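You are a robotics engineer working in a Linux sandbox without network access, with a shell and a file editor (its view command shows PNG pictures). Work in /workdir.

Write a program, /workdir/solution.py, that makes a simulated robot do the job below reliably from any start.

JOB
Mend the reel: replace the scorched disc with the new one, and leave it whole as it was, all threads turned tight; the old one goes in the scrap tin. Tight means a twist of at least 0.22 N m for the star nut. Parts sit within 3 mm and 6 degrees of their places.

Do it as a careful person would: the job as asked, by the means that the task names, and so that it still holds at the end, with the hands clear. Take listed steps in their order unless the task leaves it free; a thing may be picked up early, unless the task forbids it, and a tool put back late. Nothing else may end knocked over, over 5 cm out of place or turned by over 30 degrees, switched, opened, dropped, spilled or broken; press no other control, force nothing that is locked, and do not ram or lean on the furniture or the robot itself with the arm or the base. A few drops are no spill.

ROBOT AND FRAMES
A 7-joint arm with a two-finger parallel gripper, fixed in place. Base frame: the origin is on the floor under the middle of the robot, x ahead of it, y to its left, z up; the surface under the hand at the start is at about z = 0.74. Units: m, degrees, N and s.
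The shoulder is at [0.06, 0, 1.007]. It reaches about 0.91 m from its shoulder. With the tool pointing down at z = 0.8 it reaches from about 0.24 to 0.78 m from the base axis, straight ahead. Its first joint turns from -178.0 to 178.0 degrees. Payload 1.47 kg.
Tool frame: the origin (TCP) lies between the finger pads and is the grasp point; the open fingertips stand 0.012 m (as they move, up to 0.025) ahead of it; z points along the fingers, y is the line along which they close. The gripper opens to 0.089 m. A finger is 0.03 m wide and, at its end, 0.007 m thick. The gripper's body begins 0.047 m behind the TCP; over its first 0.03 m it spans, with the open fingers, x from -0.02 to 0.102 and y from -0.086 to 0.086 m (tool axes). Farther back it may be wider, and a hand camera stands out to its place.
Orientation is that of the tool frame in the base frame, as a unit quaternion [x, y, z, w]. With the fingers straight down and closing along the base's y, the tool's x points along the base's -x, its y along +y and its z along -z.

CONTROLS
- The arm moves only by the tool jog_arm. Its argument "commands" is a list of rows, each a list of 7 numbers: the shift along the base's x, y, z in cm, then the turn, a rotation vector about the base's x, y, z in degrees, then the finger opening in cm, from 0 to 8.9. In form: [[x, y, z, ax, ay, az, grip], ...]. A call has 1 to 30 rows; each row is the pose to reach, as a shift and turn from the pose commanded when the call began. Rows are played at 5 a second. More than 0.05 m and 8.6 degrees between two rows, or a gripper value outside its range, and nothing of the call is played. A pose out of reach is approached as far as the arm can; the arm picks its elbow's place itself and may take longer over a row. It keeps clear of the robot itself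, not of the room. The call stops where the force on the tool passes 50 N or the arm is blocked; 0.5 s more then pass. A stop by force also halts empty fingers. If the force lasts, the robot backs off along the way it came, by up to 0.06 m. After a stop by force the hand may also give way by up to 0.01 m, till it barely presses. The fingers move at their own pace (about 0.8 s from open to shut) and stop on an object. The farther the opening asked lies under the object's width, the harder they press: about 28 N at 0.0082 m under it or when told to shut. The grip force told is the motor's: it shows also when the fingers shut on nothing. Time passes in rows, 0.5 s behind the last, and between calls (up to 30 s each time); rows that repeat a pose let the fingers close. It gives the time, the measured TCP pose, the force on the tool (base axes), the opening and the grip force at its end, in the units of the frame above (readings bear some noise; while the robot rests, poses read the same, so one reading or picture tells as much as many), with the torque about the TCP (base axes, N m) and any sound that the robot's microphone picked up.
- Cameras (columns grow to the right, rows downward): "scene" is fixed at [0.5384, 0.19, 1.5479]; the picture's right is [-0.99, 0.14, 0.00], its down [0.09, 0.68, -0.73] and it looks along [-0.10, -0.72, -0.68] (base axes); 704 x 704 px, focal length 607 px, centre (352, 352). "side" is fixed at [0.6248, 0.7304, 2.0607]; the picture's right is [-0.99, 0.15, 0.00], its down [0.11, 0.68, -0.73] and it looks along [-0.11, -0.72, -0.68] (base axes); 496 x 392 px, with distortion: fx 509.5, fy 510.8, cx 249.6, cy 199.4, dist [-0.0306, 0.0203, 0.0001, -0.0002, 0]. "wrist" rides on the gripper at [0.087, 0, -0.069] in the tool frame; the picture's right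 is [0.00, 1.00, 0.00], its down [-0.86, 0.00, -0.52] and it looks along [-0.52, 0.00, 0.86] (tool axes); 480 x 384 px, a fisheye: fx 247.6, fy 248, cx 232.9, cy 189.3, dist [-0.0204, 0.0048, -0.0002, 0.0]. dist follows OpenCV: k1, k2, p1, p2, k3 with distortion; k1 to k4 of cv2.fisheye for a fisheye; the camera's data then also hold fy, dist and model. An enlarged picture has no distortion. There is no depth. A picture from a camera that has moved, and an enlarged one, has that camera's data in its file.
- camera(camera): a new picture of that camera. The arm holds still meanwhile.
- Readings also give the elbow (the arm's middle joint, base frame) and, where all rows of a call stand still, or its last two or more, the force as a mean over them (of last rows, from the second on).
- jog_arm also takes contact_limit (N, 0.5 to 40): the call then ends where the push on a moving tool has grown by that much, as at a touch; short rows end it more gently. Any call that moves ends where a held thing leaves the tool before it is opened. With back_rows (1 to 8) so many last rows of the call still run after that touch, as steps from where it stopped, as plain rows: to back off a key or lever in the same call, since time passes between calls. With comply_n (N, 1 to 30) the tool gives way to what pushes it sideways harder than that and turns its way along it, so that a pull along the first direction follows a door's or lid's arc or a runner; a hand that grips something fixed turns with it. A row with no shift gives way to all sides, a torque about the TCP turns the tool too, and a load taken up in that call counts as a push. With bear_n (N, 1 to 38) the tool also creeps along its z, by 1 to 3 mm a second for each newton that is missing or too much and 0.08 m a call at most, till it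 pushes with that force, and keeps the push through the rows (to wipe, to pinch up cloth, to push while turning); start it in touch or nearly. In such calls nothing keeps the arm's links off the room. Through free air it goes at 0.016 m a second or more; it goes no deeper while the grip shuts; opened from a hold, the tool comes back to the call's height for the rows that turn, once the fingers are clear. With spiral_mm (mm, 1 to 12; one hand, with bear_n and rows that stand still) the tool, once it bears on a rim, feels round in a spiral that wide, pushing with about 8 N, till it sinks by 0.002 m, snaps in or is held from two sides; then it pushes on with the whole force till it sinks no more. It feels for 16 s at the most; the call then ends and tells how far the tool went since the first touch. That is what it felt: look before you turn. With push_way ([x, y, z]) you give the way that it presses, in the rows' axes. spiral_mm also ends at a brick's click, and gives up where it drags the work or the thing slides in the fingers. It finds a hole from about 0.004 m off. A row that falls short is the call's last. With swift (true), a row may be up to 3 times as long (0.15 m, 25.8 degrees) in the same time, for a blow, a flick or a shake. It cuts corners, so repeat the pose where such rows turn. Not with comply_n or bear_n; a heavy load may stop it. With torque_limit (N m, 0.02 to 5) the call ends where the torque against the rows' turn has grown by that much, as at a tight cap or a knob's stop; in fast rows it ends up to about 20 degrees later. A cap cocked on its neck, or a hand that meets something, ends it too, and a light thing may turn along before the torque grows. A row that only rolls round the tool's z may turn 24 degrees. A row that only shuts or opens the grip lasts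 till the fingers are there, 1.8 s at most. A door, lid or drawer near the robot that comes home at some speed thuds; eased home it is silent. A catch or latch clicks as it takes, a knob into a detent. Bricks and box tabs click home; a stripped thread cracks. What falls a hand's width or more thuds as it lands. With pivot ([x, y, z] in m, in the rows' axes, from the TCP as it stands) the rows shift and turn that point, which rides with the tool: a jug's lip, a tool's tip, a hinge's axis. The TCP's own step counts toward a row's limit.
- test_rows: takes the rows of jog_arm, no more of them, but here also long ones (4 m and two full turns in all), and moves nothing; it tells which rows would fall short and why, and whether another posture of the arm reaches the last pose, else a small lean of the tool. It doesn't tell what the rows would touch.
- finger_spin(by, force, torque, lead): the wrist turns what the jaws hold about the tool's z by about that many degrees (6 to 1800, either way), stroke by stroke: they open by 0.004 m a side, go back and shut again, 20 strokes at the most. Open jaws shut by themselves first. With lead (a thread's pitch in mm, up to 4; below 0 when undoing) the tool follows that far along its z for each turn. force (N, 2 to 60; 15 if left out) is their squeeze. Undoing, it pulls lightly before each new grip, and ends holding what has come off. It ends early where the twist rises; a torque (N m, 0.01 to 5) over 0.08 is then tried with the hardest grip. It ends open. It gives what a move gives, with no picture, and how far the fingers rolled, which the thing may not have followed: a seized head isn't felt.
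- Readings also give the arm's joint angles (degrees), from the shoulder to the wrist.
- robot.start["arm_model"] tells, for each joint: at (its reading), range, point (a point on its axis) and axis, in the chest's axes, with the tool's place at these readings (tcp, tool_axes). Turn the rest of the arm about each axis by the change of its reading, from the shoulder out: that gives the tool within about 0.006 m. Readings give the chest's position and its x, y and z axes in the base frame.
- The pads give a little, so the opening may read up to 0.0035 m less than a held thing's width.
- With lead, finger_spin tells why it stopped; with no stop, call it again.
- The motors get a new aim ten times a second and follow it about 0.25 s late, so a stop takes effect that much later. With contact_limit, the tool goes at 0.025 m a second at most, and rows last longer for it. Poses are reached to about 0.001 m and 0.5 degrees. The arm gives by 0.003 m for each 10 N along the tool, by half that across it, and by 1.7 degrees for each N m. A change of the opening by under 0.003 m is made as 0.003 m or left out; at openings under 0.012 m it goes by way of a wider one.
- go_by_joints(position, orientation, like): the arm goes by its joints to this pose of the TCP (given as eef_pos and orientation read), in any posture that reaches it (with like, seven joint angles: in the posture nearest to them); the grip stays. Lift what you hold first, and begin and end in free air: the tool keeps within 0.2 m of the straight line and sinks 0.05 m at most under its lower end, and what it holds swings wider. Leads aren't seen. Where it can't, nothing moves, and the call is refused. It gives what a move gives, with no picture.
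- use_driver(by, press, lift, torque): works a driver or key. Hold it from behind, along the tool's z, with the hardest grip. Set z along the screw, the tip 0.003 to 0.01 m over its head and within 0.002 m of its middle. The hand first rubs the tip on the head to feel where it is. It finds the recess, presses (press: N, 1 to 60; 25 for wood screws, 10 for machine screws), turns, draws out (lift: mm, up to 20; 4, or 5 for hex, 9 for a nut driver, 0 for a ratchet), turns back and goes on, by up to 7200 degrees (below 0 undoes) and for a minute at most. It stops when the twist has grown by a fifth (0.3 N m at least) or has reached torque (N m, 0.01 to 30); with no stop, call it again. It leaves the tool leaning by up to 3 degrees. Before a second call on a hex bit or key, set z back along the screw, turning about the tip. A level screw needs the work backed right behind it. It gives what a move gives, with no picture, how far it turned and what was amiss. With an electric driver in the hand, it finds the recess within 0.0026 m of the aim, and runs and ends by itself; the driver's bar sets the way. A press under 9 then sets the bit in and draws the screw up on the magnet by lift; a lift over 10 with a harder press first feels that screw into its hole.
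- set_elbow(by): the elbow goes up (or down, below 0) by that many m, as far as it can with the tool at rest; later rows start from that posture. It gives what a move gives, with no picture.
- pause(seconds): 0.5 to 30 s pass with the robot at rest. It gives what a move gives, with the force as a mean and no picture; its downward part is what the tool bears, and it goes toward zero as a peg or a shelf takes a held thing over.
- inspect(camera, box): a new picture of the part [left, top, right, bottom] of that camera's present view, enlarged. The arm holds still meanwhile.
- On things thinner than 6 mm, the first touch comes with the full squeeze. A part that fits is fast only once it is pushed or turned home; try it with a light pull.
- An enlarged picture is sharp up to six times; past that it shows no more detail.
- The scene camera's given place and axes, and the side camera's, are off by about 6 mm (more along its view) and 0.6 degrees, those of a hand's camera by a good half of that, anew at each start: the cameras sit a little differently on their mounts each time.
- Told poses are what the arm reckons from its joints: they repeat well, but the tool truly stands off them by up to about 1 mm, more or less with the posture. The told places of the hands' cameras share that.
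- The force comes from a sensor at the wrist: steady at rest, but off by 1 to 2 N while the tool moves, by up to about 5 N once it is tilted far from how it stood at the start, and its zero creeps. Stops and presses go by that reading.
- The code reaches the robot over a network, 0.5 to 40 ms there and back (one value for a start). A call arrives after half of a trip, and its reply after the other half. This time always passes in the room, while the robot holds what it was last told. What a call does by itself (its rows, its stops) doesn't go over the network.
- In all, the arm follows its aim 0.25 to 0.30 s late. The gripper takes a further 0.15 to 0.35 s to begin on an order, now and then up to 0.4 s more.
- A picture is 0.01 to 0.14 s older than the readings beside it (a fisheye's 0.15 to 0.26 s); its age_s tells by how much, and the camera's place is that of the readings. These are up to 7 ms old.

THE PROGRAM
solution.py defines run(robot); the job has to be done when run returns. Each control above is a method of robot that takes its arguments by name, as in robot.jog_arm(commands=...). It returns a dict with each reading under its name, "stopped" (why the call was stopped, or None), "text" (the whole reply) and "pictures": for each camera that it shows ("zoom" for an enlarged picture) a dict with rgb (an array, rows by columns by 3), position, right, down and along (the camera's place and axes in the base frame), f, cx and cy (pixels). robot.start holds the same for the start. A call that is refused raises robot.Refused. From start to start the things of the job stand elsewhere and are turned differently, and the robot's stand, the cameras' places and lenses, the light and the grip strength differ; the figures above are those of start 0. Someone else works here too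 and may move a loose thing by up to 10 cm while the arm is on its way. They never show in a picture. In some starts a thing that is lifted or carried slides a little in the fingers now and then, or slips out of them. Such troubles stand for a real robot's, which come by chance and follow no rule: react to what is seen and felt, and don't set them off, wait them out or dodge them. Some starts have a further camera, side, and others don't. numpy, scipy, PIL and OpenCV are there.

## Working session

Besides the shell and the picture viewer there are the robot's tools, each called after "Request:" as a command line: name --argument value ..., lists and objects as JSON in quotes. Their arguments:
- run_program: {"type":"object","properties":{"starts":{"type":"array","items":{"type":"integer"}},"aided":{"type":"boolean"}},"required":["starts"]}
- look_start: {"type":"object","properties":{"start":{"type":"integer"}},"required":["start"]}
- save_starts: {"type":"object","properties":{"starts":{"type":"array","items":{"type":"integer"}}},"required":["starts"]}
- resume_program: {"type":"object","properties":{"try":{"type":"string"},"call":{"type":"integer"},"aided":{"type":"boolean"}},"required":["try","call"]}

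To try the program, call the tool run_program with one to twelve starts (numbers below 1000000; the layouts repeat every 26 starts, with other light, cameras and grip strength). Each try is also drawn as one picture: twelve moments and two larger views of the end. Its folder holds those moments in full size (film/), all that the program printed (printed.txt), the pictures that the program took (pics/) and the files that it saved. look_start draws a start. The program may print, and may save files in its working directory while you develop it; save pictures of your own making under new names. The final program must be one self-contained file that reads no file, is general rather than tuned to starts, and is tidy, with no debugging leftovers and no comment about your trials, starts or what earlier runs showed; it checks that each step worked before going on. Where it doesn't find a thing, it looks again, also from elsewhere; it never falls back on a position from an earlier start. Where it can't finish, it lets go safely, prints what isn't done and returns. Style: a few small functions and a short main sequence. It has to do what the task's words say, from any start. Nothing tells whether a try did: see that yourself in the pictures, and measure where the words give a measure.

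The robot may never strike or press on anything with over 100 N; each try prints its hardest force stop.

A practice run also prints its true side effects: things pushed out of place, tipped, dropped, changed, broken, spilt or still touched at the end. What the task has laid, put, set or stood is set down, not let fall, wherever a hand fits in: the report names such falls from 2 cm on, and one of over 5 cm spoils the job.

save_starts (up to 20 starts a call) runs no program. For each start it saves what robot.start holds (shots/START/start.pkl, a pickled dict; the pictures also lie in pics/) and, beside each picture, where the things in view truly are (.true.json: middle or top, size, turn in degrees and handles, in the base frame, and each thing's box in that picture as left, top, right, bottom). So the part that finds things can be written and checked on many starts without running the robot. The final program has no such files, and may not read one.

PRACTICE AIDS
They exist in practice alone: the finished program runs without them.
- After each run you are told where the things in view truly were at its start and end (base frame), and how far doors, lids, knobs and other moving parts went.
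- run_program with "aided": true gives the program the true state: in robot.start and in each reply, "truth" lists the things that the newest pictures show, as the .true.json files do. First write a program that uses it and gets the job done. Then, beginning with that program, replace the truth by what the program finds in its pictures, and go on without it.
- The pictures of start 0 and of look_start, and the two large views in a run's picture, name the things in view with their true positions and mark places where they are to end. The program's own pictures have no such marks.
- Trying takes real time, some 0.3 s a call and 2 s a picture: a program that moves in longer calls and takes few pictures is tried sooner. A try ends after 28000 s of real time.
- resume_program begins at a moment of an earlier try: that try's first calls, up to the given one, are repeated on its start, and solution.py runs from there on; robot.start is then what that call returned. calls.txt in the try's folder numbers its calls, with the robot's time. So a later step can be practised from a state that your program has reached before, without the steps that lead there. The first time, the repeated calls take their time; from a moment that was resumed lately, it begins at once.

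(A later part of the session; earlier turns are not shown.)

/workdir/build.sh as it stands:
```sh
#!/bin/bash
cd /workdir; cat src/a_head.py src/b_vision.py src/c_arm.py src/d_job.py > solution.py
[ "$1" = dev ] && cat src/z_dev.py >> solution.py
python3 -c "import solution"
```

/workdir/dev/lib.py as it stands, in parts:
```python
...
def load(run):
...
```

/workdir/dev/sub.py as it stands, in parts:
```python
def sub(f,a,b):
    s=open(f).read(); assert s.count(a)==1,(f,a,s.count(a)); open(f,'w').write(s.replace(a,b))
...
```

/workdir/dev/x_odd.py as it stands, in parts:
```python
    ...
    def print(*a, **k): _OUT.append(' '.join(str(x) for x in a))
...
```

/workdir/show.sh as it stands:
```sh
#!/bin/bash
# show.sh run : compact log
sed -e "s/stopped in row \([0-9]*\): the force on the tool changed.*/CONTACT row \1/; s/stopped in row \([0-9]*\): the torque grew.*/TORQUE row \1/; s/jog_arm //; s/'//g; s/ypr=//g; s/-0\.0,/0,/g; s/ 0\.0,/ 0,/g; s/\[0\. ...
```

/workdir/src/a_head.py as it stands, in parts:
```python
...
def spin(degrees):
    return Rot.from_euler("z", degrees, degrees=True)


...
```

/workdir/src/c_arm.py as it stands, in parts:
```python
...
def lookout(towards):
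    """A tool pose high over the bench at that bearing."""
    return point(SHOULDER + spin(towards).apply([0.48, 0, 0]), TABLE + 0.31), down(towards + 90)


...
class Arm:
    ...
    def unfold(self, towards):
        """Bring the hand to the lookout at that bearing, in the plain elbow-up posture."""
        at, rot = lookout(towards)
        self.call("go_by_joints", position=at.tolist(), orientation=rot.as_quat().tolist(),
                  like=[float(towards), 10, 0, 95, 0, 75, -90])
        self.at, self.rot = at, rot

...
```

```bash
cd /workdir && ./build.sh dev && cat tr.sh && cat dev/sub.py && cat dev/x_odd.py | head -120
```

```text
#!/bin/bash
# tr.sh run from to [width]
./show.sh runs/$1 ${4:-190} | awk -v a=$2 -v b=$3 '/^[0-9]+ /{n=$1} n>=a&&n<=b' | grep -v -E '^[0-9]+ (t[0-9]+ pause|inspect|camera)' | sed -e 's/ j7 [-0-9.]*//; s/ Tz [-0-9.]*//; s/contact_limit/cl/; s/stopped in row/STOP/'
def sub(f,a,b):
    s=open(f).read(); assert s.count(a)==1,(f,a,s.count(a)); open(f,'w').write(s.replace(a,b))
A,B,C,D=['/workdir/src/%s.py'%n for n in('a_head','b_vision','c_arm','d_job')]


_NAMES = {'spool': 'reel spool'}
def _truth(arm, part):
    for cam in ('wrist', 'scene', 'side'):
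        if cam not in arm.cameras: continue
        for t in arm.call('camera', camera=cam)['truth']:
            if t['name'] == _NAMES.get(part.name, part.name): return t
def _tell(arm, bench, part):
    t = _truth(arm, part)
    return 'unseen' if t is None else f"{np.round(spin(-bench.back).apply(np.array(t['centre']) - bench.axis) * 1000)} tilt {t['tilt']}"
def _make(arm, bench, part, kind, rng):
    pose = find(arm, bench, part)
    if kind == 'flip':
        star = Pose(pose.at - .0165 * UP, pose.rot * Rot.from_euler("ZX", [30, 180], degrees=True))
        star = star._replace(at=star.at + .005 * UP)
        return tip_flat(arm, bench, part, star)
    if kind == 'edge':
        p = part._replace(width=2 * part.outline.max(), bite=0.002); mid = grasp_depth(p) * UP
        rot = bench.grip_turn(part, pose._replace(rot=pose.rot * spin(30))) * Rot.from_euler('y', -15, degrees=True)
        grasp(arm, bench, p, pose.at - part.wall / 2 * UP + .001 * UP - rot.apply(mid), rot)
        spot = bench.free_spot(part, .1)
        yaw = heading(bench.clearest(p, spot.at, [down(bearing(spot.at) + side, 72) for side in (90, -90)])) + rng.uniform(-15, 15)
        yaw += rng.uniform(-10, 10)
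        arm.travel(spot.at + 0.05 * UP, down(yaw)); arm.swing(down(yaw, 69), mid); arm.shift(-0.06, pace=0.005, contact_limit=2)
        let_go(arm, p, .008); arm.call('pause', seconds=1); arm.move(arm.at - arm.rot.apply(.03 * UP)); arm.shift(.06); bench.seen[part.name] = spot
        return
    take(arm, bench, part)
    r = part.outline.max(); side = rng.choice([-1, 1])
    if kind == 'lean':
        off = [-0.075 - rng.uniform(.15, .8) * r - .03 * (part is SPOOL), rng.uniform(-.06, .06), .02]; rot = down(bench.back + 180 * (side > 0) + 20 * side * (side > 0))
        if rng.random() < .5 and part is not SPOOL: off = [rng.uniform(-.06, .03), 0.08 + rng.uniform(.15, .8) * r, .02]; rot = bench.home
        if part is SPOOL: rot = bench.home
    elif kind == 'flange':
        a = rng.uniform(-35, 35); off = spin(a).apply([-rng.uniform(.018 + r, .046), 0, .066]); rot = down(bench.back + a + 179)
    elif kind == 'ratchet':
        a = rng.uniform(-70, 70); off = spin(a).apply([-.036, 0, .041]); rot = down(bench.back + a)
    at = bench.axis + spin(bench.back).apply(off) + part.height * UP
    if abs(wrist_angle(at, rot)) > 160: rot = spin(180) * rot
    arm.travel(at + (grasp_depth(part) + .02) * UP, rot); arm.shift(-.03, pace=.005, contact_limit=3)
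    let_go(arm, part); arm.shift(.05); bench.seen[part.name] = Pose(point(at, TABLE + part.height), spin(0))
_PLAN = [(NUT, ['flip', 'edge', 'flange', 'lean']), (SPRING, ['edge', 'flange', 'edge']), (COLLAR, ['edge', 'lean', 'flange']), (SPOOL, ['lean']), (OLD_DISC, ['edge', 'lean', 'ratchet']), (NEW_DISC, ['edge', 'lean', 'ratchet'])]
def _job(robot):
    arm = Arm(robot); bench = survey(arm)
    glance(bench, robot.start["pictures"].values(), (TIN, NEW_DISC))
    rng = np.random.default_rng(int(abs(robot.start['eef_pos'][0]) * 1e5))
    global print
    def print(*a, **k): _OUT.append(' '.join(str(x) for x in a))
    res = []
    for part, kinds in _PLAN:
        if part is not NEW_DISC: shift_part(arm, bench, part, park)
        for kind in kinds:
            try:
                try:
                    print('#### make', part.name, kind); _make(arm, bench, part, kind, rng)
                except Slip as e:
                    res.append('(setup)')
                    if arm.held: arm.move(rot=down(heading(arm.rot))); arm.shift(-.2, pace=.005, contact_limit=3); let_go(arm, arm.held)
                    arm.shift(.06); bench.seen[part.name] = Pose(point(arm.at, TABLE + part.height), spin(0))
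                arm.travel(point(arm.at, CRUISE + .02), down(heading(arm.rot)), .089); a = _tell(arm, bench, part); n = _STATE['n']
                bench.seen[part.name] = Pose(point(bench.seen[part.name].at + rng.uniform(-.04, .04, 3), TABLE + part.height), spin(0))
                print('#### recover', part.name, kind, a); shift_part(arm, bench, part, park)
                k = sum('trying again' in l for l in _OUT[max(i for i, l in enumerate(_OUT) if l.startswith('#### recover')):])
                res.append(f"{part.name.split()[-1]}-{kind}{a.split()[-1]}:{n}+{_STATE['n'] - n}/{k}")
            except Trouble as e:
                _print(n, _STATE['n'], 'FAILED', part.name, kind, e, _tell(arm, bench, part))
                if arm.held: arm.shift(-.2, pace=.005, contact_limit=3); let_go(arm, arm.held)
                arm.shift(.06); break
    _print(' '.join(res))
_run = _job
```

Request:
run_program --starts '[38,44,35,47,50,51,52,53]' --aided true

```text
start 38: the program ran to its end; ended at 637 s after 430 calls; force stops 0; side effects: none; picture: runs/032_start38/film.png
truly, at the start (base frame, m): new disc middle [0.524, -0.092, 0.745], turned -114.0 degrees; reel spool middle [0.66, 0.0, 0.802], turned -90.0 degrees; thrust collar middle [0.66, 0.0, 0.823], turned -90.0 degrees; spring pack middle [0.66, 0.0, 0.834], turned -90.0 degrees; star nut middle [0.66, 0.0, 0.849], turned -90.0 degrees; scrap top [0.648, -0.244, 0.744], turned -95.0 degrees
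truly, at the end (base frame, m): new disc middle [0.661, 0.0, 0.786], turned -114.0 degrees; reel spool middle [0.66, 0.0, 0.802], turned -90.0 degrees; thrust collar middle [0.66, 0.0, 0.823], turned -90.0 degrees; spring pack middle [0.66, 0.0, 0.834], turned -90.0 degrees; star nut middle [0.66, 0.0, 0.849], turned -143.0 degrees; scorched disc middle [0.65, -0.242, 0.749], turned -170.0 degrees; scrap top [0.648, -0.244, 0.744], turned -95.0 degrees; leaflet middle [0.948, -0.094, 0.873], turned -101.0 degrees; scrap tin middle [0.648, -0.244, 0.751], turned -95.0 degrees
429 The reel is mended, and the scorched disc is in the scrap tin.
joints -83..86 -38..52 -47..89 75..140 -42..27 30..94 -148..140

start 44: the program ran to its end; ended at 739 s after 492 calls; force stops 0; side effects: none; picture: runs/032_start44/film.png
truly, at the start (base frame, m): new disc middle [0.65, -0.012, 0.745], turned 84.0 degrees; reel spool middle [0.66, 0.2, 0.802], turned -90.0 degrees; thrust collar middle [0.66, 0.2, 0.823], turned -90.0 degrees; spring pack middle [0.66, 0.2, 0.834], turned -90.0 degrees; star nut middle [0.66, 0.2, 0.849], turned -90.0 degrees; scrap top [0.715, -0.143, 0.744], turned -63.0 degrees
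truly, at the end (base frame, m): new disc middle [0.66, 0.2, 0.786], turned 83.0 degrees; reel spool middle [0.66, 0.2, 0.802], turned -89.0 degrees; thrust collar middle [0.66, 0.2, 0.823], turned -139.0 degrees; spring pack middle [0.66, 0.2, 0.834], turned -89.0 degrees; star nut middle [0.66, 0.2, 0.849], turned 30.0 degrees; scorched disc middle [0.71, -0.143, 0.749], turned 19.0 degrees; scrap top [0.715, -0.143, 0.744], turned -63.0 degrees; leaflet middle [0.94, 0.27, 0.873], turned -74.0 degrees; scrap tin middle [0.715, -0.143, 0.751], turned -63.0 degrees
366 the spring pack left the fingers; trying again
491 The reel is mended, and the scorched disc is in the scrap tin.
joints -73..78 -32..55 -55..92 63..134 -42..22 33..86 -150..149

start 35: the program ran to its end; ended at 653 s after 433 calls; force stops 0; side effects: none; picture: runs/032_start35/film.png
truly, at the start (base frame, m): new disc middle [0.449, -0.453, 0.745], turned 146.0 degrees; reel spool middle [0.608, -0.325, 0.802], turned -135.0 degrees; thrust collar middle [0.608, -0.325, 0.823], turned -135.0 degrees; spring pack middle [0.608, -0.325, 0.834], turned -135.0 degrees; star nut middle [0.608, -0.325, 0.849], turned -135.0 degrees; scrap top [0.429, -0.624, 0.744], turned -130.0 degrees
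truly, at the end (base frame, m): new disc middle [0.608, -0.325, 0.786], turned 146.0 degrees; reel spool middle [0.608, -0.325, 0.802], turned -135.0 degrees; thrust collar middle [0.609, -0.325, 0.823], turned -155.0 degrees; spring pack middle [0.608, -0.326, 0.834], turned -135.0 degrees; star nut middle [0.608, -0.325, 0.849], turned -12.0 degrees; scorched disc middle [0.43, -0.626, 0.749], turned -25.0 degrees; scrap top [0.429, -0.624, 0.744], turned -130.0 degrees; leaflet middle [0.865, -0.576, 0.873], turned -127.0 degrees; scrap tin middle [0.429, -0.624, 0.751], turned -130.0 degrees
432 The reel is mended, and the scorched disc is in the scrap tin.
joints -119..-8 -56..79 -36..52 20..125 -12..46 32..114 -131..140

start 47: the program ran to its end; ended at 732 s after 469 calls; force stops 0; side effects: none; picture: runs/032_start47/film.png
truly, at the start (base frame, m): new disc middle [0.636, -0.056, 0.745], turned 125.0 degrees; reel spool middle [0.66, 0.25, 0.802], turned -90.0 degrees; thrust collar middle [0.66, 0.25, 0.823], turned -90.0 degrees; spring pack middle [0.66, 0.25, 0.834], turned -90.0 degrees; star nut middle [0.66, 0.25, 0.849], turned -90.0 degrees; scrap top [0.73, 0.064, 0.744], turned -94.0 degrees
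truly, at the end (base frame, m): new disc middle [0.66, 0.251, 0.786], turned 126.0 degrees; reel spool middle [0.66, 0.25, 0.802], turned -90.0 degrees; thrust collar middle [0.659, 0.25, 0.823], turned -89.0 degrees; spring pack middle [0.66, 0.25, 0.834], turned 140.0 degrees; star nut middle [0.66, 0.25, 0.849], turned 31.0 degrees; scorched disc middle [0.727, 0.066, 0.749], turned -30.0 degrees; scrap top [0.73, 0.064, 0.744], turned -94.0 degrees; scrap tin middle [0.73, 0.064, 0.751], turned -94.0 degrees; leaflet middle [0.969, 0.119, 0.873], turned -99.0 degrees
273 the spool left the fingers; trying again
468 The reel is mended, and the scorched disc is in the scrap tin.
joints -35..81 -55..60 -47..71 57..132 -46..22 36..102 -139..157

start 50: the program ran to its end; ended at 615 s after 414 calls; force stops 0; side effects: none; picture: runs/032_start50/film.png
truly, at the start (base frame, m): new disc middle [0.502, 0.146, 0.745], turned -125.0 degrees; reel spool middle [0.66, 0.35, 0.802], turned -90.0 degrees; thrust collar middle [0.66, 0.35, 0.823], turned -90.0 degrees; spring pack middle [0.66, 0.35, 0.834], turned -90.0 degrees; star nut middle [0.66, 0.35, 0.849], turned -90.0 degrees; scrap top [0.693, 0.143, 0.744], turned -56.0 degrees; scrap tin middle [0.693, 0.143, 0.751], turned -56.0 degrees
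truly, at the end (base frame, m): new disc middle [0.66, 0.35, 0.786], turned -124.0 degrees; reel spool middle [0.66, 0.35, 0.802], turned -89.0 degrees; thrust collar middle [0.66, 0.35, 0.823], turned -89.0 degrees; spring pack middle [0.66, 0.35, 0.834], turned -140.0 degrees; star nut middle [0.66, 0.35, 0.849], turned 35.0 degrees; scorched disc middle [0.694, 0.14, 0.749], turned 40.0 degrees; scrap top [0.693, 0.143, 0.744], turned -56.0 degrees; scrap tin middle [0.693, 0.143, 0.751], turned -56.0 degrees; leaflet middle [0.931, 0.352, 0.873], turned -87.0 degrees
413 The reel is mended, and the scorched disc is in the scrap tin.
joints -4..42 -3..58 -28..34 34..134 -25..24 31..91 -142..142

start 51: the program ran to its end; ended at 712 s after 442 calls; force stops 0; side effects: none; picture: runs/032_start51/film.png
truly, at the start (base frame, m): new disc middle [0.717, 0.143, 0.745], turned -22.0 degrees; reel spool middle [0.66, 0.3, 0.802], turned -90.0 degrees; thrust collar middle [0.66, 0.3, 0.823], turned -90.0 degrees; spring pack middle [0.66, 0.3, 0.834], turned -90.0 degrees; star nut middle [0.66, 0.3, 0.849], turned -90.0 degrees; scrap top [0.704, -0.048, 0.744], turned -80.0 degrees; scrap tin middle [0.704, -0.048, 0.751], turned -80.0 degrees
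truly, at the end (base frame, m): new disc middle [0.66, 0.3, 0.786], turned -102.0 degrees; reel spool middle [0.66, 0.3, 0.802], turned -90.0 degrees; thrust collar middle [0.66, 0.3, 0.823], turned 127.0 degrees; spring pack middle [0.66, 0.3, 0.834], turned 129.0 degrees; star nut middle [0.66, 0.3, 0.849], turned 31.0 degrees; scorched disc middle [0.705, -0.049, 0.749], turned 30.0 degrees; scrap top [0.704, -0.048, 0.744], turned -80.0 degrees; leaflet middle [0.945, 0.208, 0.873], turned -94.0 degrees; scrap tin middle [0.704, -0.048, 0.751], turned -80.0 degrees
289 the thrust collar left the fingers; trying again
441 The reel is mended, and the scorched disc is in the scrap tin.
joints -15..82 -45..57 -50..47 43..121 -33..25 35..91 -140..150

start 52: the program ran to its end; ended at 663 s after 422 calls; force stops 0; side effects: none; picture: runs/032_start52/film.png
truly, at the start (base frame, m): new disc middle [0.414, -0.455, 0.745], turned 172.0 degrees; reel spool middle [0.538, -0.396, 0.802], turned -135.0 degrees; thrust collar middle [0.538, -0.396, 0.823], turned -135.0 degrees; spring pack middle [0.538, -0.396, 0.834], turned -135.0 degrees; star nut middle [0.538, -0.396, 0.849], turned -135.0 degrees; scrap top [0.457, -0.653, 0.744], turned -98.0 degrees
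truly, at the end (base frame, m): new disc middle [0.537, -0.396, 0.786], turned -168.0 degrees; reel spool middle [0.537, -0.396, 0.802], turned -135.0 degrees; thrust collar middle [0.538, -0.396, 0.823], turned -134.0 degrees; spring pack middle [0.538, -0.396, 0.834], turned -135.0 degrees; star nut middle [0.538, -0.396, 0.849], turned -13.0 degrees; scorched disc middle [0.445, -0.644, 0.749], turned -25.0 degrees; scrap top [0.457, -0.653, 0.744], turned -98.0 degrees; leaflet middle [0.798, -0.544, 0.873], turned -133.0 degrees; scrap tin middle [0.457, -0.653, 0.751], turned -98.0 degrees
421 The reel is mended, and the scorched disc is in the scrap tin.
joints -78..-7 -7..70 -45..16 33..131 -10..44 31..81 -144..133

start 53: the program ran to its end; ended at 703 s after 468 calls; force stops 0; side effects: none; picture: runs/032_start53/film.png
truly, at the start (base frame, m): new disc middle [0.613, -0.003, 0.745], turned 113.0 degrees; reel spool middle [0.66, 0.2, 0.802], turned -90.0 degrees; thrust collar middle [0.66, 0.2, 0.823], turned -90.0 degrees; spring pack middle [0.66, 0.2, 0.834], turned -90.0 degrees; star nut middle [0.66, 0.2, 0.849], turned -90.0 degrees; scrap top [0.717, -0.026, 0.744], turned -96.0 degrees
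truly, at the end (base frame, m): new disc middle [0.66, 0.2, 0.786], turned 113.0 degrees; reel spool middle [0.661, 0.2, 0.802], turned -90.0 degrees; thrust collar middle [0.66, 0.2, 0.823], turned -89.0 degrees; spring pack middle [0.66, 0.2, 0.834], turned -140.0 degrees; star nut middle [0.66, 0.2, 0.849], turned 90.0 degrees; scorched disc middle [0.715, -0.025, 0.749], turned 30.0 degrees; scrap top [0.717, -0.026, 0.744], turned -96.0 degrees; scrap tin middle [0.717, -0.026, 0.751], turned -96.0 degrees; leaflet middle [0.98, 0.098, 0.873], turned -90.0 degrees
467 The reel is mended, and the scorched disc is in the scrap tin.
joints -1..50 -6..60 -50..7 60..141 -4..44 27..88 -150..152
```

```bash
cd /workdir && for r in 38 44 35 47 50 51 52 53; do echo "== $r"; grep -n -B3 -A3 set_elbow runs/032_start$r/trace.txt | grep -v -E '  T ' | cut -c1-260; done | head -120; cat show.sh
```

```text
== 38
281-===== shift_part (.,.,scorched disc,scrap)
282-198 t295 jog_arm {'rows': 4, 'last': [0.0, 0.0, 12.1, 0.0, 0.0, 0.0, 5.2]} p [449.5 126.1 960.4] yaw 90.2 j7 -89.8 F [-0.1, -0.4, 0.1] Tz 0.0 o 0.0515  
283-199 t296 jog_arm {'rows': 3, 'last': [6.7, 2.17, 9.0, -0.0, 0.0, 17.79, 5.2]} p [ 516.4  148.8 1050.2] yaw 108.2 j7 -89.9 F [0.2, -0.1, 0.1] Tz 0.01 o 0.0515  
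284:200 t297 set_elbow {'by': 0.3} p [ 516.6  147.7 1050.3] yaw 108.1 j7 -89.9 F [0.0, -0.2, 0.2] Tz 0.01 o 0.0515  out of reach, approached as far as the arm can: row 1
285-201 t299 go_by_joints {} p [ 516.4  147.7 1049.2] yaw 108.1 j7 -89.9 F [-0.2, -0.3, 0.3] Tz 0.01 o 0.0515  
286-202 t301 jog_arm {'rows': 1, 'last': [0.0, 0.0, 0.0, 0.0, 0.0, 0.0, 8.9]} p [ 516.4  147.7 1049.2] yaw 108.1 j7 -89.9 F [-0.03, -0.34, 0.2] Tz 0.01 o 0.0889  
287-203 t303 jog_arm {'rows': 7, 'last': [14.38, -15.04, -14.5, 0.0, 0.0, -17.61, 8.9]} p [660.2  -1.9 905.5] yaw 90.5 j7 -73.6 F [-0.2, -0.3, 0.3] Tz 0.0 o 0.0889  
== 44
460-322 inspect {'camera': 'wrist', 'box': [173, 165, 293, 264]}
461-323 t476 jog_arm {'rows': 2, 'last': [0.0, 0.0, 4.5, 0.0, 0.0, 0.0, 8.9]} p [517.4 111.5 960.1] yaw 136.2 j7 -109.9 F [0.1, 0.2, 0.2] Tz 0.0 o 0.0887  
462-324 t478 jog_arm {'rows': 5, 'last': [0.87, 0.21, 9.0, 0.0, 0.0, -32.62, 8.9]} p [ 526.6  113.7 1050.1] yaw 103.6 j7 -83.2 F [0.0, 0.5, 0.3] Tz 0.0 o 0.0887  
463:325 t479 set_elbow {'by': 0.3} p [ 526.5  113.6 1049.9] yaw 103.6 j7 -83.2 F [0.1, 0.4, 0.1] Tz 0.0 o 0.0887  out of reach, approached as far as the arm can: row 1
464-326 t482 go_by_joints {} p [ 526.5  112.7 1050.8] yaw 103.8 j7 -90.1 F [0.0, 0.3, 0.1] Tz 0.0 o 0.0887  
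465-327 t482 jog_arm {'rows': 1, 'last': [0.0, 0.0, 0.0, 0.0, 0.0, 0.0, 8.9]} p [ 526.5  112.8 1050.6] yaw 103.8 j7 -90.1 F [-0.1, 0.36, 0.05] Tz 0.0 o 0.0887  
466-328 t489 jog_arm {'rows': 30, 'last': [-0.59, -12.94, -13.5, -0.0, -0.0, 122.62, 8.9]} p [520.4 -16.3 915. ] yaw -133.8 j7 132.2 F [-0.1, 0.3, -0.2] Tz 0.01 o 0.0887  
== 35
== 47
== 50
== 51
== 52
== 53
#!/bin/bash
# show.sh run : compact log
sed -e "s/stopped in row \([0-9]*\): the force on the tool changed.*/CONTACT row \1/; s/stopped in row \([0-9]*\): the torque grew.*/TORQUE row \1/; s/jog_arm //; s/'//g; s/ypr=//g; s/-0\.0,/0,/g; s/ 0\.0,/ 0,/g; s/\[0\.0,/[0,/g; s/{seconds: 0.5} //" $1/trace.txt | cut -c1-${2:-230}
```

View /workdir/runs/032_start47/film.png

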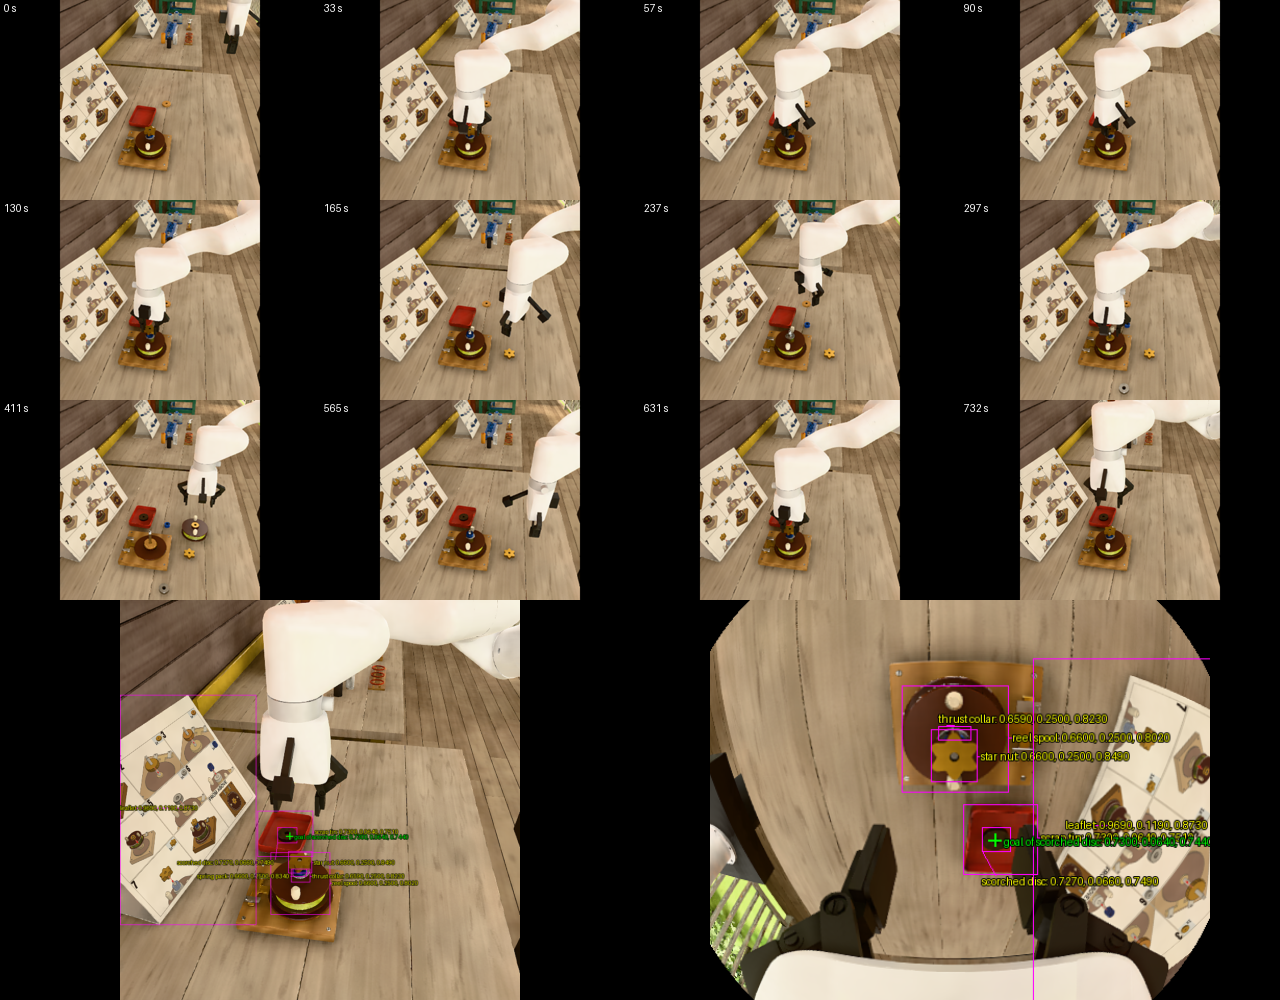

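```bash
cd /workdir && python3 - <<'E'
import pickle, numpy as np
np.set_printoptions(precision=0, suppress=True, linewidth=200)
for r,(a,b) in {38:(194,206),44:(320,330)}.items():
    T=pickle.load(open(f'runs/032_start{r}/tr.pkl','rb'))
    for t in T:
        if a<=t['n']<=b: print(r,t['n'],np.array(t['j']))
for r in (38,44,35,47,50,51,52,53):
    T=pickle.load(open(f'runs/032_start{r}/tr.pkl','rb'))
    d=[t['j'][0]-np.degrees(np.arctan2(t['p'][1],t['p'][0]-.06)) for t in T]
    print(r,np.min(d).round(),np.max(d).round())
E
```

```text
38 195 [-55.   2.  73. 140.  -2.  40. -70.]
38 196 [-55.   2.  73. 140.  -2.  40. -70.]
38 198 [-47. -23.  59. 129.  22.  64. -90.]
38 199 [-50.   0.  68. 103.  -0.  77. -90.]
38 200 [-50.   0.  68. 103.  -0.  77. -90.]
38 201 [-50.   0.  68. 103.  -0.  77. -90.]
38 202 [-50.   0.  68. 103.  -0.  77. -90.]
38 203 [-35.  37.  47.  88. -28.  68. -74.]
38 204 [-35.  37.  47.  88. -28.  68. -74.]
38 206 [-35.  41.  46.  92. -33.  61. -71.]
44 320 [ -62.   18.   80.  121.  -21.   58. -107.]
44 321 [ -62.   18.   80.  121.  -21.   58. -107.]
44 323 [ -71.   15.   90.  117.  -16.   64. -110.]
44 324 [-74.   9.  92. 103.  -9.  77. -83.]
44 325 [-74.   9.  92. 103.  -9.  77. -83.]
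44 326 [ -3.   0.  16. 103.  -0.  77. -90.]
44 327 [ -3.   0.  16. 103.  -0.  77. -90.]
44 328 [ -9.   2.   8. 124.  -0.  54. 132.]
44 329 [ -9.   2.   8. 124.  -0.  54. 132.]
38 -86.0 70.0
44 -87.0 73.0
35 -103.0 22.0
47 -62.0 82.0
50 -29.0 16.0
51 -42.0 73.0
52 -12.0 32.0
53 -7.0 30.0
```

```bash
cd /workdir && python3 - <<'E'
import pickle, numpy as np
from scipy.spatial.transform import Rotation as R
from scipy.optimize import least_squares
s=pickle.load(open('shots/0/start.pkl','rb')); m=s['arm_model']
print({k:(v if k!='joints' else len(v)) for k,v in m.items()} if isinstance(m,dict) else m)
E
```

```text
{'at': [-91.95, 5.6, -0.45, 87.79, 0.07, 86.56, 87.57], 'range': [[-175.0, 175.0], [-116.0, 118.0], [-175.0, 175.0], [-3.0, 181.0], [-175.0, 175.0], [-95.0, 178.0], [-175.0, 175.0]], 'point': [[0.06, 0.0, 0.0], [0.06, 0.0, 0.0], [0.059, -0.0286, 0.2916], [0.0568, -0.0808, 0.2865], [0.0424, -0.427, 0.3435], [0.0424, -0.427, 0.3435], [0.0392, -0.503, 0.2466]], 'axis': [[0.0, 0.0, 1.0], [0.9994, -0.0341, 0.0], [-0.0033, -0.0976, 0.9952], [0.9991, -0.0419, -0.0008], [-0.0418, -0.9974, -0.0592], [0.9991, -0.0419, 0.0005], [0.0005, -0.0008, -1.0]], 'slides': [False, False, False, False, False, False, False], 'tcp': [0.0393, -0.5031, 0.0968], 'tool_axes': [[-1.0, -0.0004, -0.0005], [-0.0004, 1.0, -0.0008], [0.0005, -0.0008, -1.0]]}
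```

```bash
cd /workdir && python3 - <<'E'
import pickle, numpy as np
from scipy.spatial.transform import Rotation as R
from scipy.optimize import least_squares
np.set_printoptions(precision=1, suppress=True)
s=pickle.load(open('shots/0/start.pkl','rb')); m=s['arm_model']
def fk(q):
    P=np.array(m['point']);A=np.array(m['axis']);t=np.array(m['tcp']);X=np.array(m['tool_axes'])
    for i in range(7):
        r=R.from_rotvec(A[i]*np.radians(q[i]-m['at'][i])); c=P[i].copy()
        P[i+1:]=c+r.apply(P[i+1:]-c) if i<6 else P[i+1:]; A[i+1:]=r.apply(A[i+1:]) if i<6 else A[i+1:]; t=c+r.apply(t-c); X=r.apply(X)
    return t+[0,0,1.007],X
for d in (.48,.52,.56,.6):
    f=lambda v:(lambda t,X:np.r_[t[0]-.06-d,t[2]-1.05,X[2][0]])(*fk([0,v[0],0,v[1],0,v[2],-90]))
    print(d,least_squares(f,[10,95,75]).x)
E
```

```text
0.48 [  0.1 103.2  76.7]
0.52 [ 8.  93.6 78.4]
0.56 [16.5 82.3 81.1]
0.6 [26.2 68.4 85.4]
```

```bash
cd /workdir && cp -r src dev/src_v5 && python3 - <<'E'
exec(open('/workdir/dev/sub.py').read())
sub(C,"spin(towards).apply([0.48, 0, 0])","spin(towards).apply([0.55, 0, 0])")
sub(C,"like=[float(towards), 10, 0, 95, 0, 75, -90]","like=[float(towards), 15, 0, 85, 0, 80, -90]")
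E
./build.sh dev
```

```text
(no output)
```

Request:
run_program --starts '[38,44,54,55,56,57,58,59,60,61,62,63]' --aided true

```text
start 38: the program ran to its end; ended at 653 s after 442 calls; force stops 0; side effects: none; picture: runs/033_start38/film.png
truly, at the start (base frame, m): new disc middle [0.524, -0.092, 0.745], turned -114.0 degrees; reel spool middle [0.66, 0.0, 0.802], turned -90.0 degrees; thrust collar middle [0.66, 0.0, 0.823], turned -90.0 degrees; spring pack middle [0.66, 0.0, 0.834], turned -90.0 degrees; star nut middle [0.66, 0.0, 0.849], turned -90.0 degrees; scrap top [0.648, -0.244, 0.744], turned -95.0 degrees
truly, at the end (base frame, m): new disc middle [0.66, 0.0, 0.786], turned -114.0 degrees; reel spool middle [0.66, 0.0, 0.802], turned -90.0 degrees; thrust collar middle [0.66, 0.0, 0.823], turned -90.0 degrees; spring pack middle [0.66, 0.0, 0.834], turned -89.0 degrees; star nut middle [0.66, 0.0, 0.849], turned -147.0 degrees; scorched disc middle [0.65, -0.242, 0.749], turned -170.0 degrees; scrap top [0.648, -0.244, 0.744], turned -95.0 degrees; leaflet middle [0.948, -0.094, 0.873], turned -101.0 degrees; scrap tin middle [0.648, -0.244, 0.751], turned -95.0 degrees
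441 The reel is mended, and the scorched disc is in the scrap tin.
joints -58..86 -38..45 -47..49 67..138 -27..21 30..94 -148..136

start 44: the program ran to its end; ended at 812 s after 530 calls; force stops 0; side effects: none; picture: runs/033_start44/film.png
truly, at the start (base frame, m): new disc middle [0.65, -0.012, 0.745], turned 84.0 degrees; reel spool middle [0.66, 0.2, 0.802], turned -90.0 degrees; thrust collar middle [0.66, 0.2, 0.823], turned -90.0 degrees; spring pack middle [0.66, 0.2, 0.834], turned -90.0 degrees; star nut middle [0.66, 0.2, 0.849], turned -90.0 degrees; scrap top [0.715, -0.143, 0.744], turned -63.0 degrees
truly, at the end (base frame, m): new disc middle [0.66, 0.2, 0.786], turned 81.0 degrees; reel spool middle [0.66, 0.201, 0.802], turned -89.0 degrees; thrust collar middle [0.661, 0.2, 0.823], turned -140.0 degrees; spring pack middle [0.66, 0.2, 0.834], turned -90.0 degrees; star nut middle [0.66, 0.2, 0.849], turned 29.0 degrees; scorched disc middle [0.71, -0.143, 0.749], turned 20.0 degrees; scrap top [0.715, -0.143, 0.744], turned -63.0 degrees; leaflet middle [0.94, 0.27, 0.873], turned -74.0 degrees; scrap tin middle [0.715, -0.143, 0.751], turned -63.0 degrees
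414 the star nut left the fingers; trying again
529 The reel is mended, and the scorched disc is in the scrap tin.
joints -70..78 -32..56 -55..88 62..134 -42..22 34..86 -150..149

start 54: the program ran to its end; ended at 643 s after 425 calls; force stops 0; side effects: none; picture: runs/033_start54/film.png
truly, at the start (base frame, m): new disc middle [0.777, 0.052, 0.745], turned -147.0 degrees; reel spool middle [0.66, 0.2, 0.802], turned -90.0 degrees; thrust collar middle [0.66, 0.2, 0.823], turned -90.0 degrees; spring pack middle [0.66, 0.2, 0.834], turned -90.0 degrees; star nut middle [0.66, 0.2, 0.849], turned -90.0 degrees; scrap top [0.662, -0.096, 0.744], turned -85.0 degrees
truly, at the end (base frame, m): new disc middle [0.66, 0.2, 0.786], turned 152.0 degrees; reel spool middle [0.66, 0.2, 0.802], turned -89.0 degrees; thrust collar middle [0.66, 0.2, 0.823], turned -90.0 degrees; spring pack middle [0.66, 0.2, 0.834], turned 140.0 degrees; star nut middle [0.66, 0.2, 0.849], turned 29.0 degrees; scorched disc middle [0.665, -0.096, 0.749], turned -180.0 degrees; scrap top [0.662, -0.096, 0.744], turned -85.0 degrees; leaflet middle [0.978, 0.226, 0.873], turned -79.0 degrees; scrap tin middle [0.662, -0.096, 0.751], turned -85.0 degrees
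424 The reel is mended, and the scorched disc is in the scrap tin.
joints -17..61 1..68 -32..31 37..128 -19..21 33..84 -143..134

start 55: the program ran to its end; ended at 637 s after 430 calls; force stops 0; side effects: none; picture: runs/033_start55/film.png
truly, at the start (base frame, m): new disc middle [0.638, 0.117, 0.745], turned -14.0 degrees; reel spool middle [0.66, 0.3, 0.802], turned -90.0 degrees; thrust collar middle [0.66, 0.3, 0.823], turned -90.0 degrees; spring pack middle [0.66, 0.3, 0.834], turned -90.0 degrees; star nut middle [0.66, 0.3, 0.849], turned -90.0 degrees; scrap top [0.764, 0.028, 0.744], turned -123.0 degrees
truly, at the end (base frame, m): new disc middle [0.66, 0.3, 0.786], turned -13.0 degrees; reel spool middle [0.66, 0.3, 0.802], turned -90.0 degrees; thrust collar middle [0.66, 0.301, 0.823], turned -90.0 degrees; spring pack middle [0.66, 0.3, 0.834], turned -91.0 degrees; star nut middle [0.66, 0.3, 0.849], turned 32.0 degrees; scorched disc middle [0.763, 0.029, 0.749], turned -31.0 degrees; scrap top [0.764, 0.028, 0.744], turned -123.0 degrees; leaflet middle [0.931, 0.355, 0.873], turned -106.0 degrees; scrap tin middle [0.764, 0.028, 0.751], turned -123.0 degrees
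429 The reel is mended, and the scorched disc is in the scrap tin.
joints -93..44 -46..64 -31..36 34..134 -24..27 30..104 -143..123

start 56: the program ran to its end; ended at 689 s after 431 calls; force stops 0; side effects: none; picture: runs/033_start56/film.png
truly, at the start (base frame, m): new disc middle [0.664, 0.108, 0.745], turned 79.0 degrees; reel spool middle [0.66, 0.25, 0.802], turned -90.0 degrees; thrust collar middle [0.66, 0.25, 0.823], turned -90.0 degrees; spring pack middle [0.66, 0.25, 0.834], turned -90.0 degrees; star nut middle [0.66, 0.25, 0.849], turned -90.0 degrees; scrap top [0.665, -0.085, 0.744], turned -115.0 degrees
truly, at the end (base frame, m): new disc middle [0.66, 0.25, 0.786], turned 81.0 degrees; reel spool middle [0.66, 0.25, 0.802], turned -90.0 degrees; thrust collar middle [0.66, 0.25, 0.823], turned -90.0 degrees; spring pack middle [0.66, 0.25, 0.834], turned -150.0 degrees; star nut middle [0.66, 0.25, 0.849], turned 33.0 degrees; scorched disc middle [0.664, -0.082, 0.749], turned -60.0 degrees; scrap top [0.665, -0.085, 0.744], turned -115.0 degrees; leaflet middle [0.892, 0.255, 0.873], turned -87.0 degrees; scrap tin middle [0.665, -0.085, 0.751], turned -115.0 degrees
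173 the spool left the fingers; trying again
430 The reel is mended, and the scorched disc is in the scrap tin.
joints -20..49 -5..51 -32..34 57..136 -21..23 33..90 -135..114

start 57: the program ran to its end; ended at 662 s after 421 calls; force stops 0; side effects: none; picture: runs/033_start57/film.png
truly, at the start (base frame, m): new disc middle [0.706, 0.015, 0.745], turned 112.0 degrees; reel spool middle [0.66, 0.2, 0.802], turned -90.0 degrees; thrust collar middle [0.66, 0.2, 0.823], turned -90.0 degrees; spring pack middle [0.66, 0.2, 0.834], turned -90.0 degrees; star nut middle [0.66, 0.2, 0.849], turned -90.0 degrees; scrap top [0.712, -0.13, 0.744], turned -55.0 degrees
truly, at the end (base frame, m): new disc middle [0.66, 0.2, 0.786], turned 53.0 degrees; reel spool middle [0.66, 0.2, 0.802], turned -90.0 degrees; thrust collar middle [0.659, 0.2, 0.823], turned -90.0 degrees; spring pack middle [0.66, 0.2, 0.834], turned 139.0 degrees; star nut middle [0.66, 0.2, 0.849], turned 32.0 degrees; scorched disc middle [0.706, -0.132, 0.749], turned 20.0 degrees; scrap top [0.712, -0.13, 0.744], turned -55.0 degrees; leaflet middle [0.913, 0.285, 0.873], turned -80.0 degrees; scrap tin middle [0.712, -0.13, 0.751], turned -55.0 degrees
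420 The reel is mended, and the scorched disc is in the scrap tin.
joints -24..40 -3..53 -31..33 66..133 -22..25 33..80 -141..138

start 58: the program ran to its end; ended at 639 s after 419 calls; force stops 0; side effects: none; picture: runs/033_start58/film.png
truly, at the start (base frame, m): new disc middle [0.61, -0.404, 0.745], turned -170.0 degrees; reel spool middle [0.714, -0.219, 0.802], turned -135.0 degrees; thrust collar middle [0.714, -0.219, 0.823], turned -135.0 degrees; spring pack middle [0.714, -0.219, 0.834], turned -135.0 degrees; star nut middle [0.714, -0.219, 0.849], turned -135.0 degrees; scrap top [0.493, -0.306, 0.744], turned 14.0 degrees; scrap tin middle [0.493, -0.306, 0.751], turned 14.0 degrees
truly, at the end (base frame, m): new disc middle [0.714, -0.219, 0.786], turned 130.0 degrees; reel spool middle [0.714, -0.219, 0.802], turned -135.0 degrees; thrust collar middle [0.715, -0.219, 0.823], turned -134.0 degrees; spring pack middle [0.715, -0.219, 0.834], turned -134.0 degrees; star nut middle [0.714, -0.219, 0.849], turned -13.0 degrees; scorched disc middle [0.494, -0.304, 0.749], turned -115.0 degrees; scrap top [0.493, -0.306, 0.744], turned 14.0 degrees; scrap tin middle [0.493, -0.306, 0.751], turned 14.0 degrees; leaflet middle [0.941, -0.454, 0.873], turned -119.0 degrees
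418 The reel is mended, and the scorched disc is in the scrap tin.
joints -62..-4 -12..56 -29..18 35..122 -13..24 34..92 -138..115

start 59: the program ran to its end; ended at 674 s after 453 calls; force stops 0; side effects: none; picture: runs/033_start59/film.png
truly, at the start (base frame, m): new disc middle [0.597, 0.091, 0.745], turned -71.0 degrees; reel spool middle [0.66, 0.3, 0.802], turned -90.0 degrees; thrust collar middle [0.66, 0.3, 0.823], turned -90.0 degrees; spring pack middle [0.66, 0.3, 0.834], turned -90.0 degrees; star nut middle [0.66, 0.3, 0.849], turned -90.0 degrees; scrap top [0.722, 0.026, 0.744], turned -96.0 degrees; scrap tin middle [0.722, 0.026, 0.751], turned -96.0 degrees
truly, at the end (base frame, m): new disc middle [0.66, 0.3, 0.786], turned -71.0 degrees; reel spool middle [0.66, 0.3, 0.802], turned -89.0 degrees; thrust collar middle [0.66, 0.3, 0.823], turned -110.0 degrees; spring pack middle [0.66, 0.3, 0.834], turned -150.0 degrees; star nut middle [0.66, 0.3, 0.849], turned 90.0 degrees; scorched disc middle [0.723, 0.025, 0.749], turned -31.0 degrees; scrap top [0.722, 0.026, 0.744], turned -96.0 degrees; leaflet middle [0.937, 0.237, 0.873], turned -95.0 degrees; scrap tin middle [0.722, 0.026, 0.751], turned -96.0 degrees
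452 The reel is mended, and the scorched disc is in the scrap tin.
joints -7..82 -39..54 -67..29 44..121 -35..25 34..89 -157..161

start 60: the program ran to its end; ended at 686 s after 461 calls; force stops 0; side effects: none; picture: runs/033_start60/film.png
truly, at the start (base frame, m): new disc middle [0.564, 0.013, 0.745], turned -113.0 degrees; reel spool middle [0.66, 0.2, 0.802], turned -90.0 degrees; thrust collar middle [0.66, 0.2, 0.823], turned -90.0 degrees; spring pack middle [0.66, 0.2, 0.834], turned -90.0 degrees; star nut middle [0.66, 0.2, 0.849], turned -90.0 degrees; scrap top [0.682, -0.024, 0.744], turned -64.0 degrees
truly, at the end (base frame, m): new disc middle [0.661, 0.2, 0.786], turned -113.0 degrees; reel spool middle [0.66, 0.2, 0.802], turned -91.0 degrees; thrust collar middle [0.66, 0.2, 0.823], turned -89.0 degrees; spring pack middle [0.66, 0.2, 0.834], turned -89.0 degrees; star nut middle [0.66, 0.2, 0.849], turned 32.0 degrees; scorched disc middle [0.68, -0.018, 0.749], turned 30.0 degrees; scrap top [0.682, -0.024, 0.744], turned -64.0 degrees; scrap tin middle [0.682, -0.024, 0.751], turned -64.0 degrees; leaflet middle [0.987, 0.206, 0.873], turned -107.0 degrees
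460 The reel is mended, and the scorched disc is in the scrap tin.
joints -34..62 -24..54 -33..52 45..134 -31..22 33..93 -125..149

start 61: the program ran to its end; ended at 672 s after 442 calls; force stops 0; side effects: none; picture: runs/033_start61/film.png
truly, at the start (base frame, m): new disc middle [0.449, -0.453, 0.745], turned 146.0 degrees; reel spool middle [0.608, -0.325, 0.802], turned -135.0 degrees; thrust collar middle [0.608, -0.325, 0.823], turned -135.0 degrees; spring pack middle [0.608, -0.325, 0.834], turned -135.0 degrees; star nut middle [0.608, -0.325, 0.849], turned -135.0 degrees; scrap top [0.429, -0.624, 0.744], turned -130.0 degrees; scrap tin middle [0.429, -0.624, 0.751], turned -130.0 degrees
truly, at the end (base frame, m): new disc middle [0.608, -0.325, 0.786], turned 147.0 degrees; reel spool middle [0.609, -0.325, 0.802], turned -135.0 degrees; thrust collar middle [0.608, -0.325, 0.823], turned -135.0 degrees; spring pack middle [0.609, -0.325, 0.834], turned -170.0 degrees; star nut middle [0.608, -0.325, 0.849], turned 44.0 degrees; scorched disc middle [0.431, -0.625, 0.749], turned -25.0 degrees; scrap top [0.429, -0.624, 0.744], turned -130.0 degrees; leaflet middle [0.865, -0.575, 0.873], turned -127.0 degrees; scrap tin middle [0.429, -0.624, 0.751], turned -130.0 degrees
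441 The reel is mended, and the scorched disc is in the scrap tin.
joints -63..-3 -7..76 -40..12 29..136 -8..35 28..85 -131..136

start 62: the program ran to its end; ended at 718 s after 439 calls; force stops 0; side effects: none; picture: runs/033_start62/film.png
truly, at the start (base frame, m): new disc middle [0.493, 0.044, 0.745], turned 40.0 degrees; reel spool middle [0.66, 0.2, 0.802], turned -90.0 degrees; thrust collar middle [0.66, 0.2, 0.823], turned -90.0 degrees; spring pack middle [0.66, 0.2, 0.834], turned -90.0 degrees; star nut middle [0.66, 0.2, 0.849], turned -90.0 degrees; scrap top [0.75, -0.017, 0.744], turned 101.0 degrees
truly, at the end (base frame, m): new disc middle [0.66, 0.2, 0.786], turned 40.0 degrees; reel spool middle [0.66, 0.2, 0.802], turned -90.0 degrees; thrust collar middle [0.66, 0.2, 0.823], turned -90.0 degrees; spring pack middle [0.66, 0.2, 0.834], turned 140.0 degrees; star nut middle [0.66, 0.2, 0.849], turned -41.0 degrees; scorched disc middle [0.745, -0.022, 0.749], turned 30.0 degrees; scrap top [0.75, -0.017, 0.744], turned 101.0 degrees; leaflet middle [0.929, 0.307, 0.873], turned -83.0 degrees; scrap tin middle [0.75, -0.017, 0.751], turned 101.0 degrees
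341 the fingers missed the star nut; trying again
438 The reel is mended, and the scorched disc is in the scrap tin.
joints -16..86 -34..59 -50..43 52..136 -31..22 29..93 -140..166

start 63: the program ran to its end; ended at 668 s after 455 calls; force stops 0; side effects: none; picture: runs/033_start63/film.png
truly, at the start (base frame, m): new disc middle [0.36, -0.437, 0.745], turned -49.0 degrees; reel spool middle [0.538, -0.396, 0.802], turned -135.0 degrees; thrust collar middle [0.538, -0.396, 0.823], turned -135.0 degrees; spring pack middle [0.538, -0.396, 0.834], turned -135.0 degrees; star nut middle [0.538, -0.396, 0.849], turned -135.0 degrees; scrap top [0.398, -0.593, 0.744], turned -46.0 degrees
truly, at the end (base frame, m): new disc middle [0.538, -0.396, 0.786], turned -49.0 degrees; reel spool middle [0.538, -0.396, 0.802], turned -135.0 degrees; thrust collar middle [0.538, -0.396, 0.823], turned -123.0 degrees; spring pack middle [0.538, -0.396, 0.834], turned -135.0 degrees; star nut middle [0.538, -0.396, 0.849], turned -15.0 degrees; scorched disc middle [0.399, -0.592, 0.749], turned -135.0 degrees; scrap top [0.398, -0.593, 0.744], turned -46.0 degrees; leaflet middle [0.79, -0.546, 0.873], turned -151.0 degrees; scrap tin middle [0.398, -0.593, 0.751], turned -46.0 degrees
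454 The reel is mended, and the scorched disc is in the scrap tin.
joints -57..-2 -13..56 -43..12 53..145 -7..30 31..82 -144..149
```

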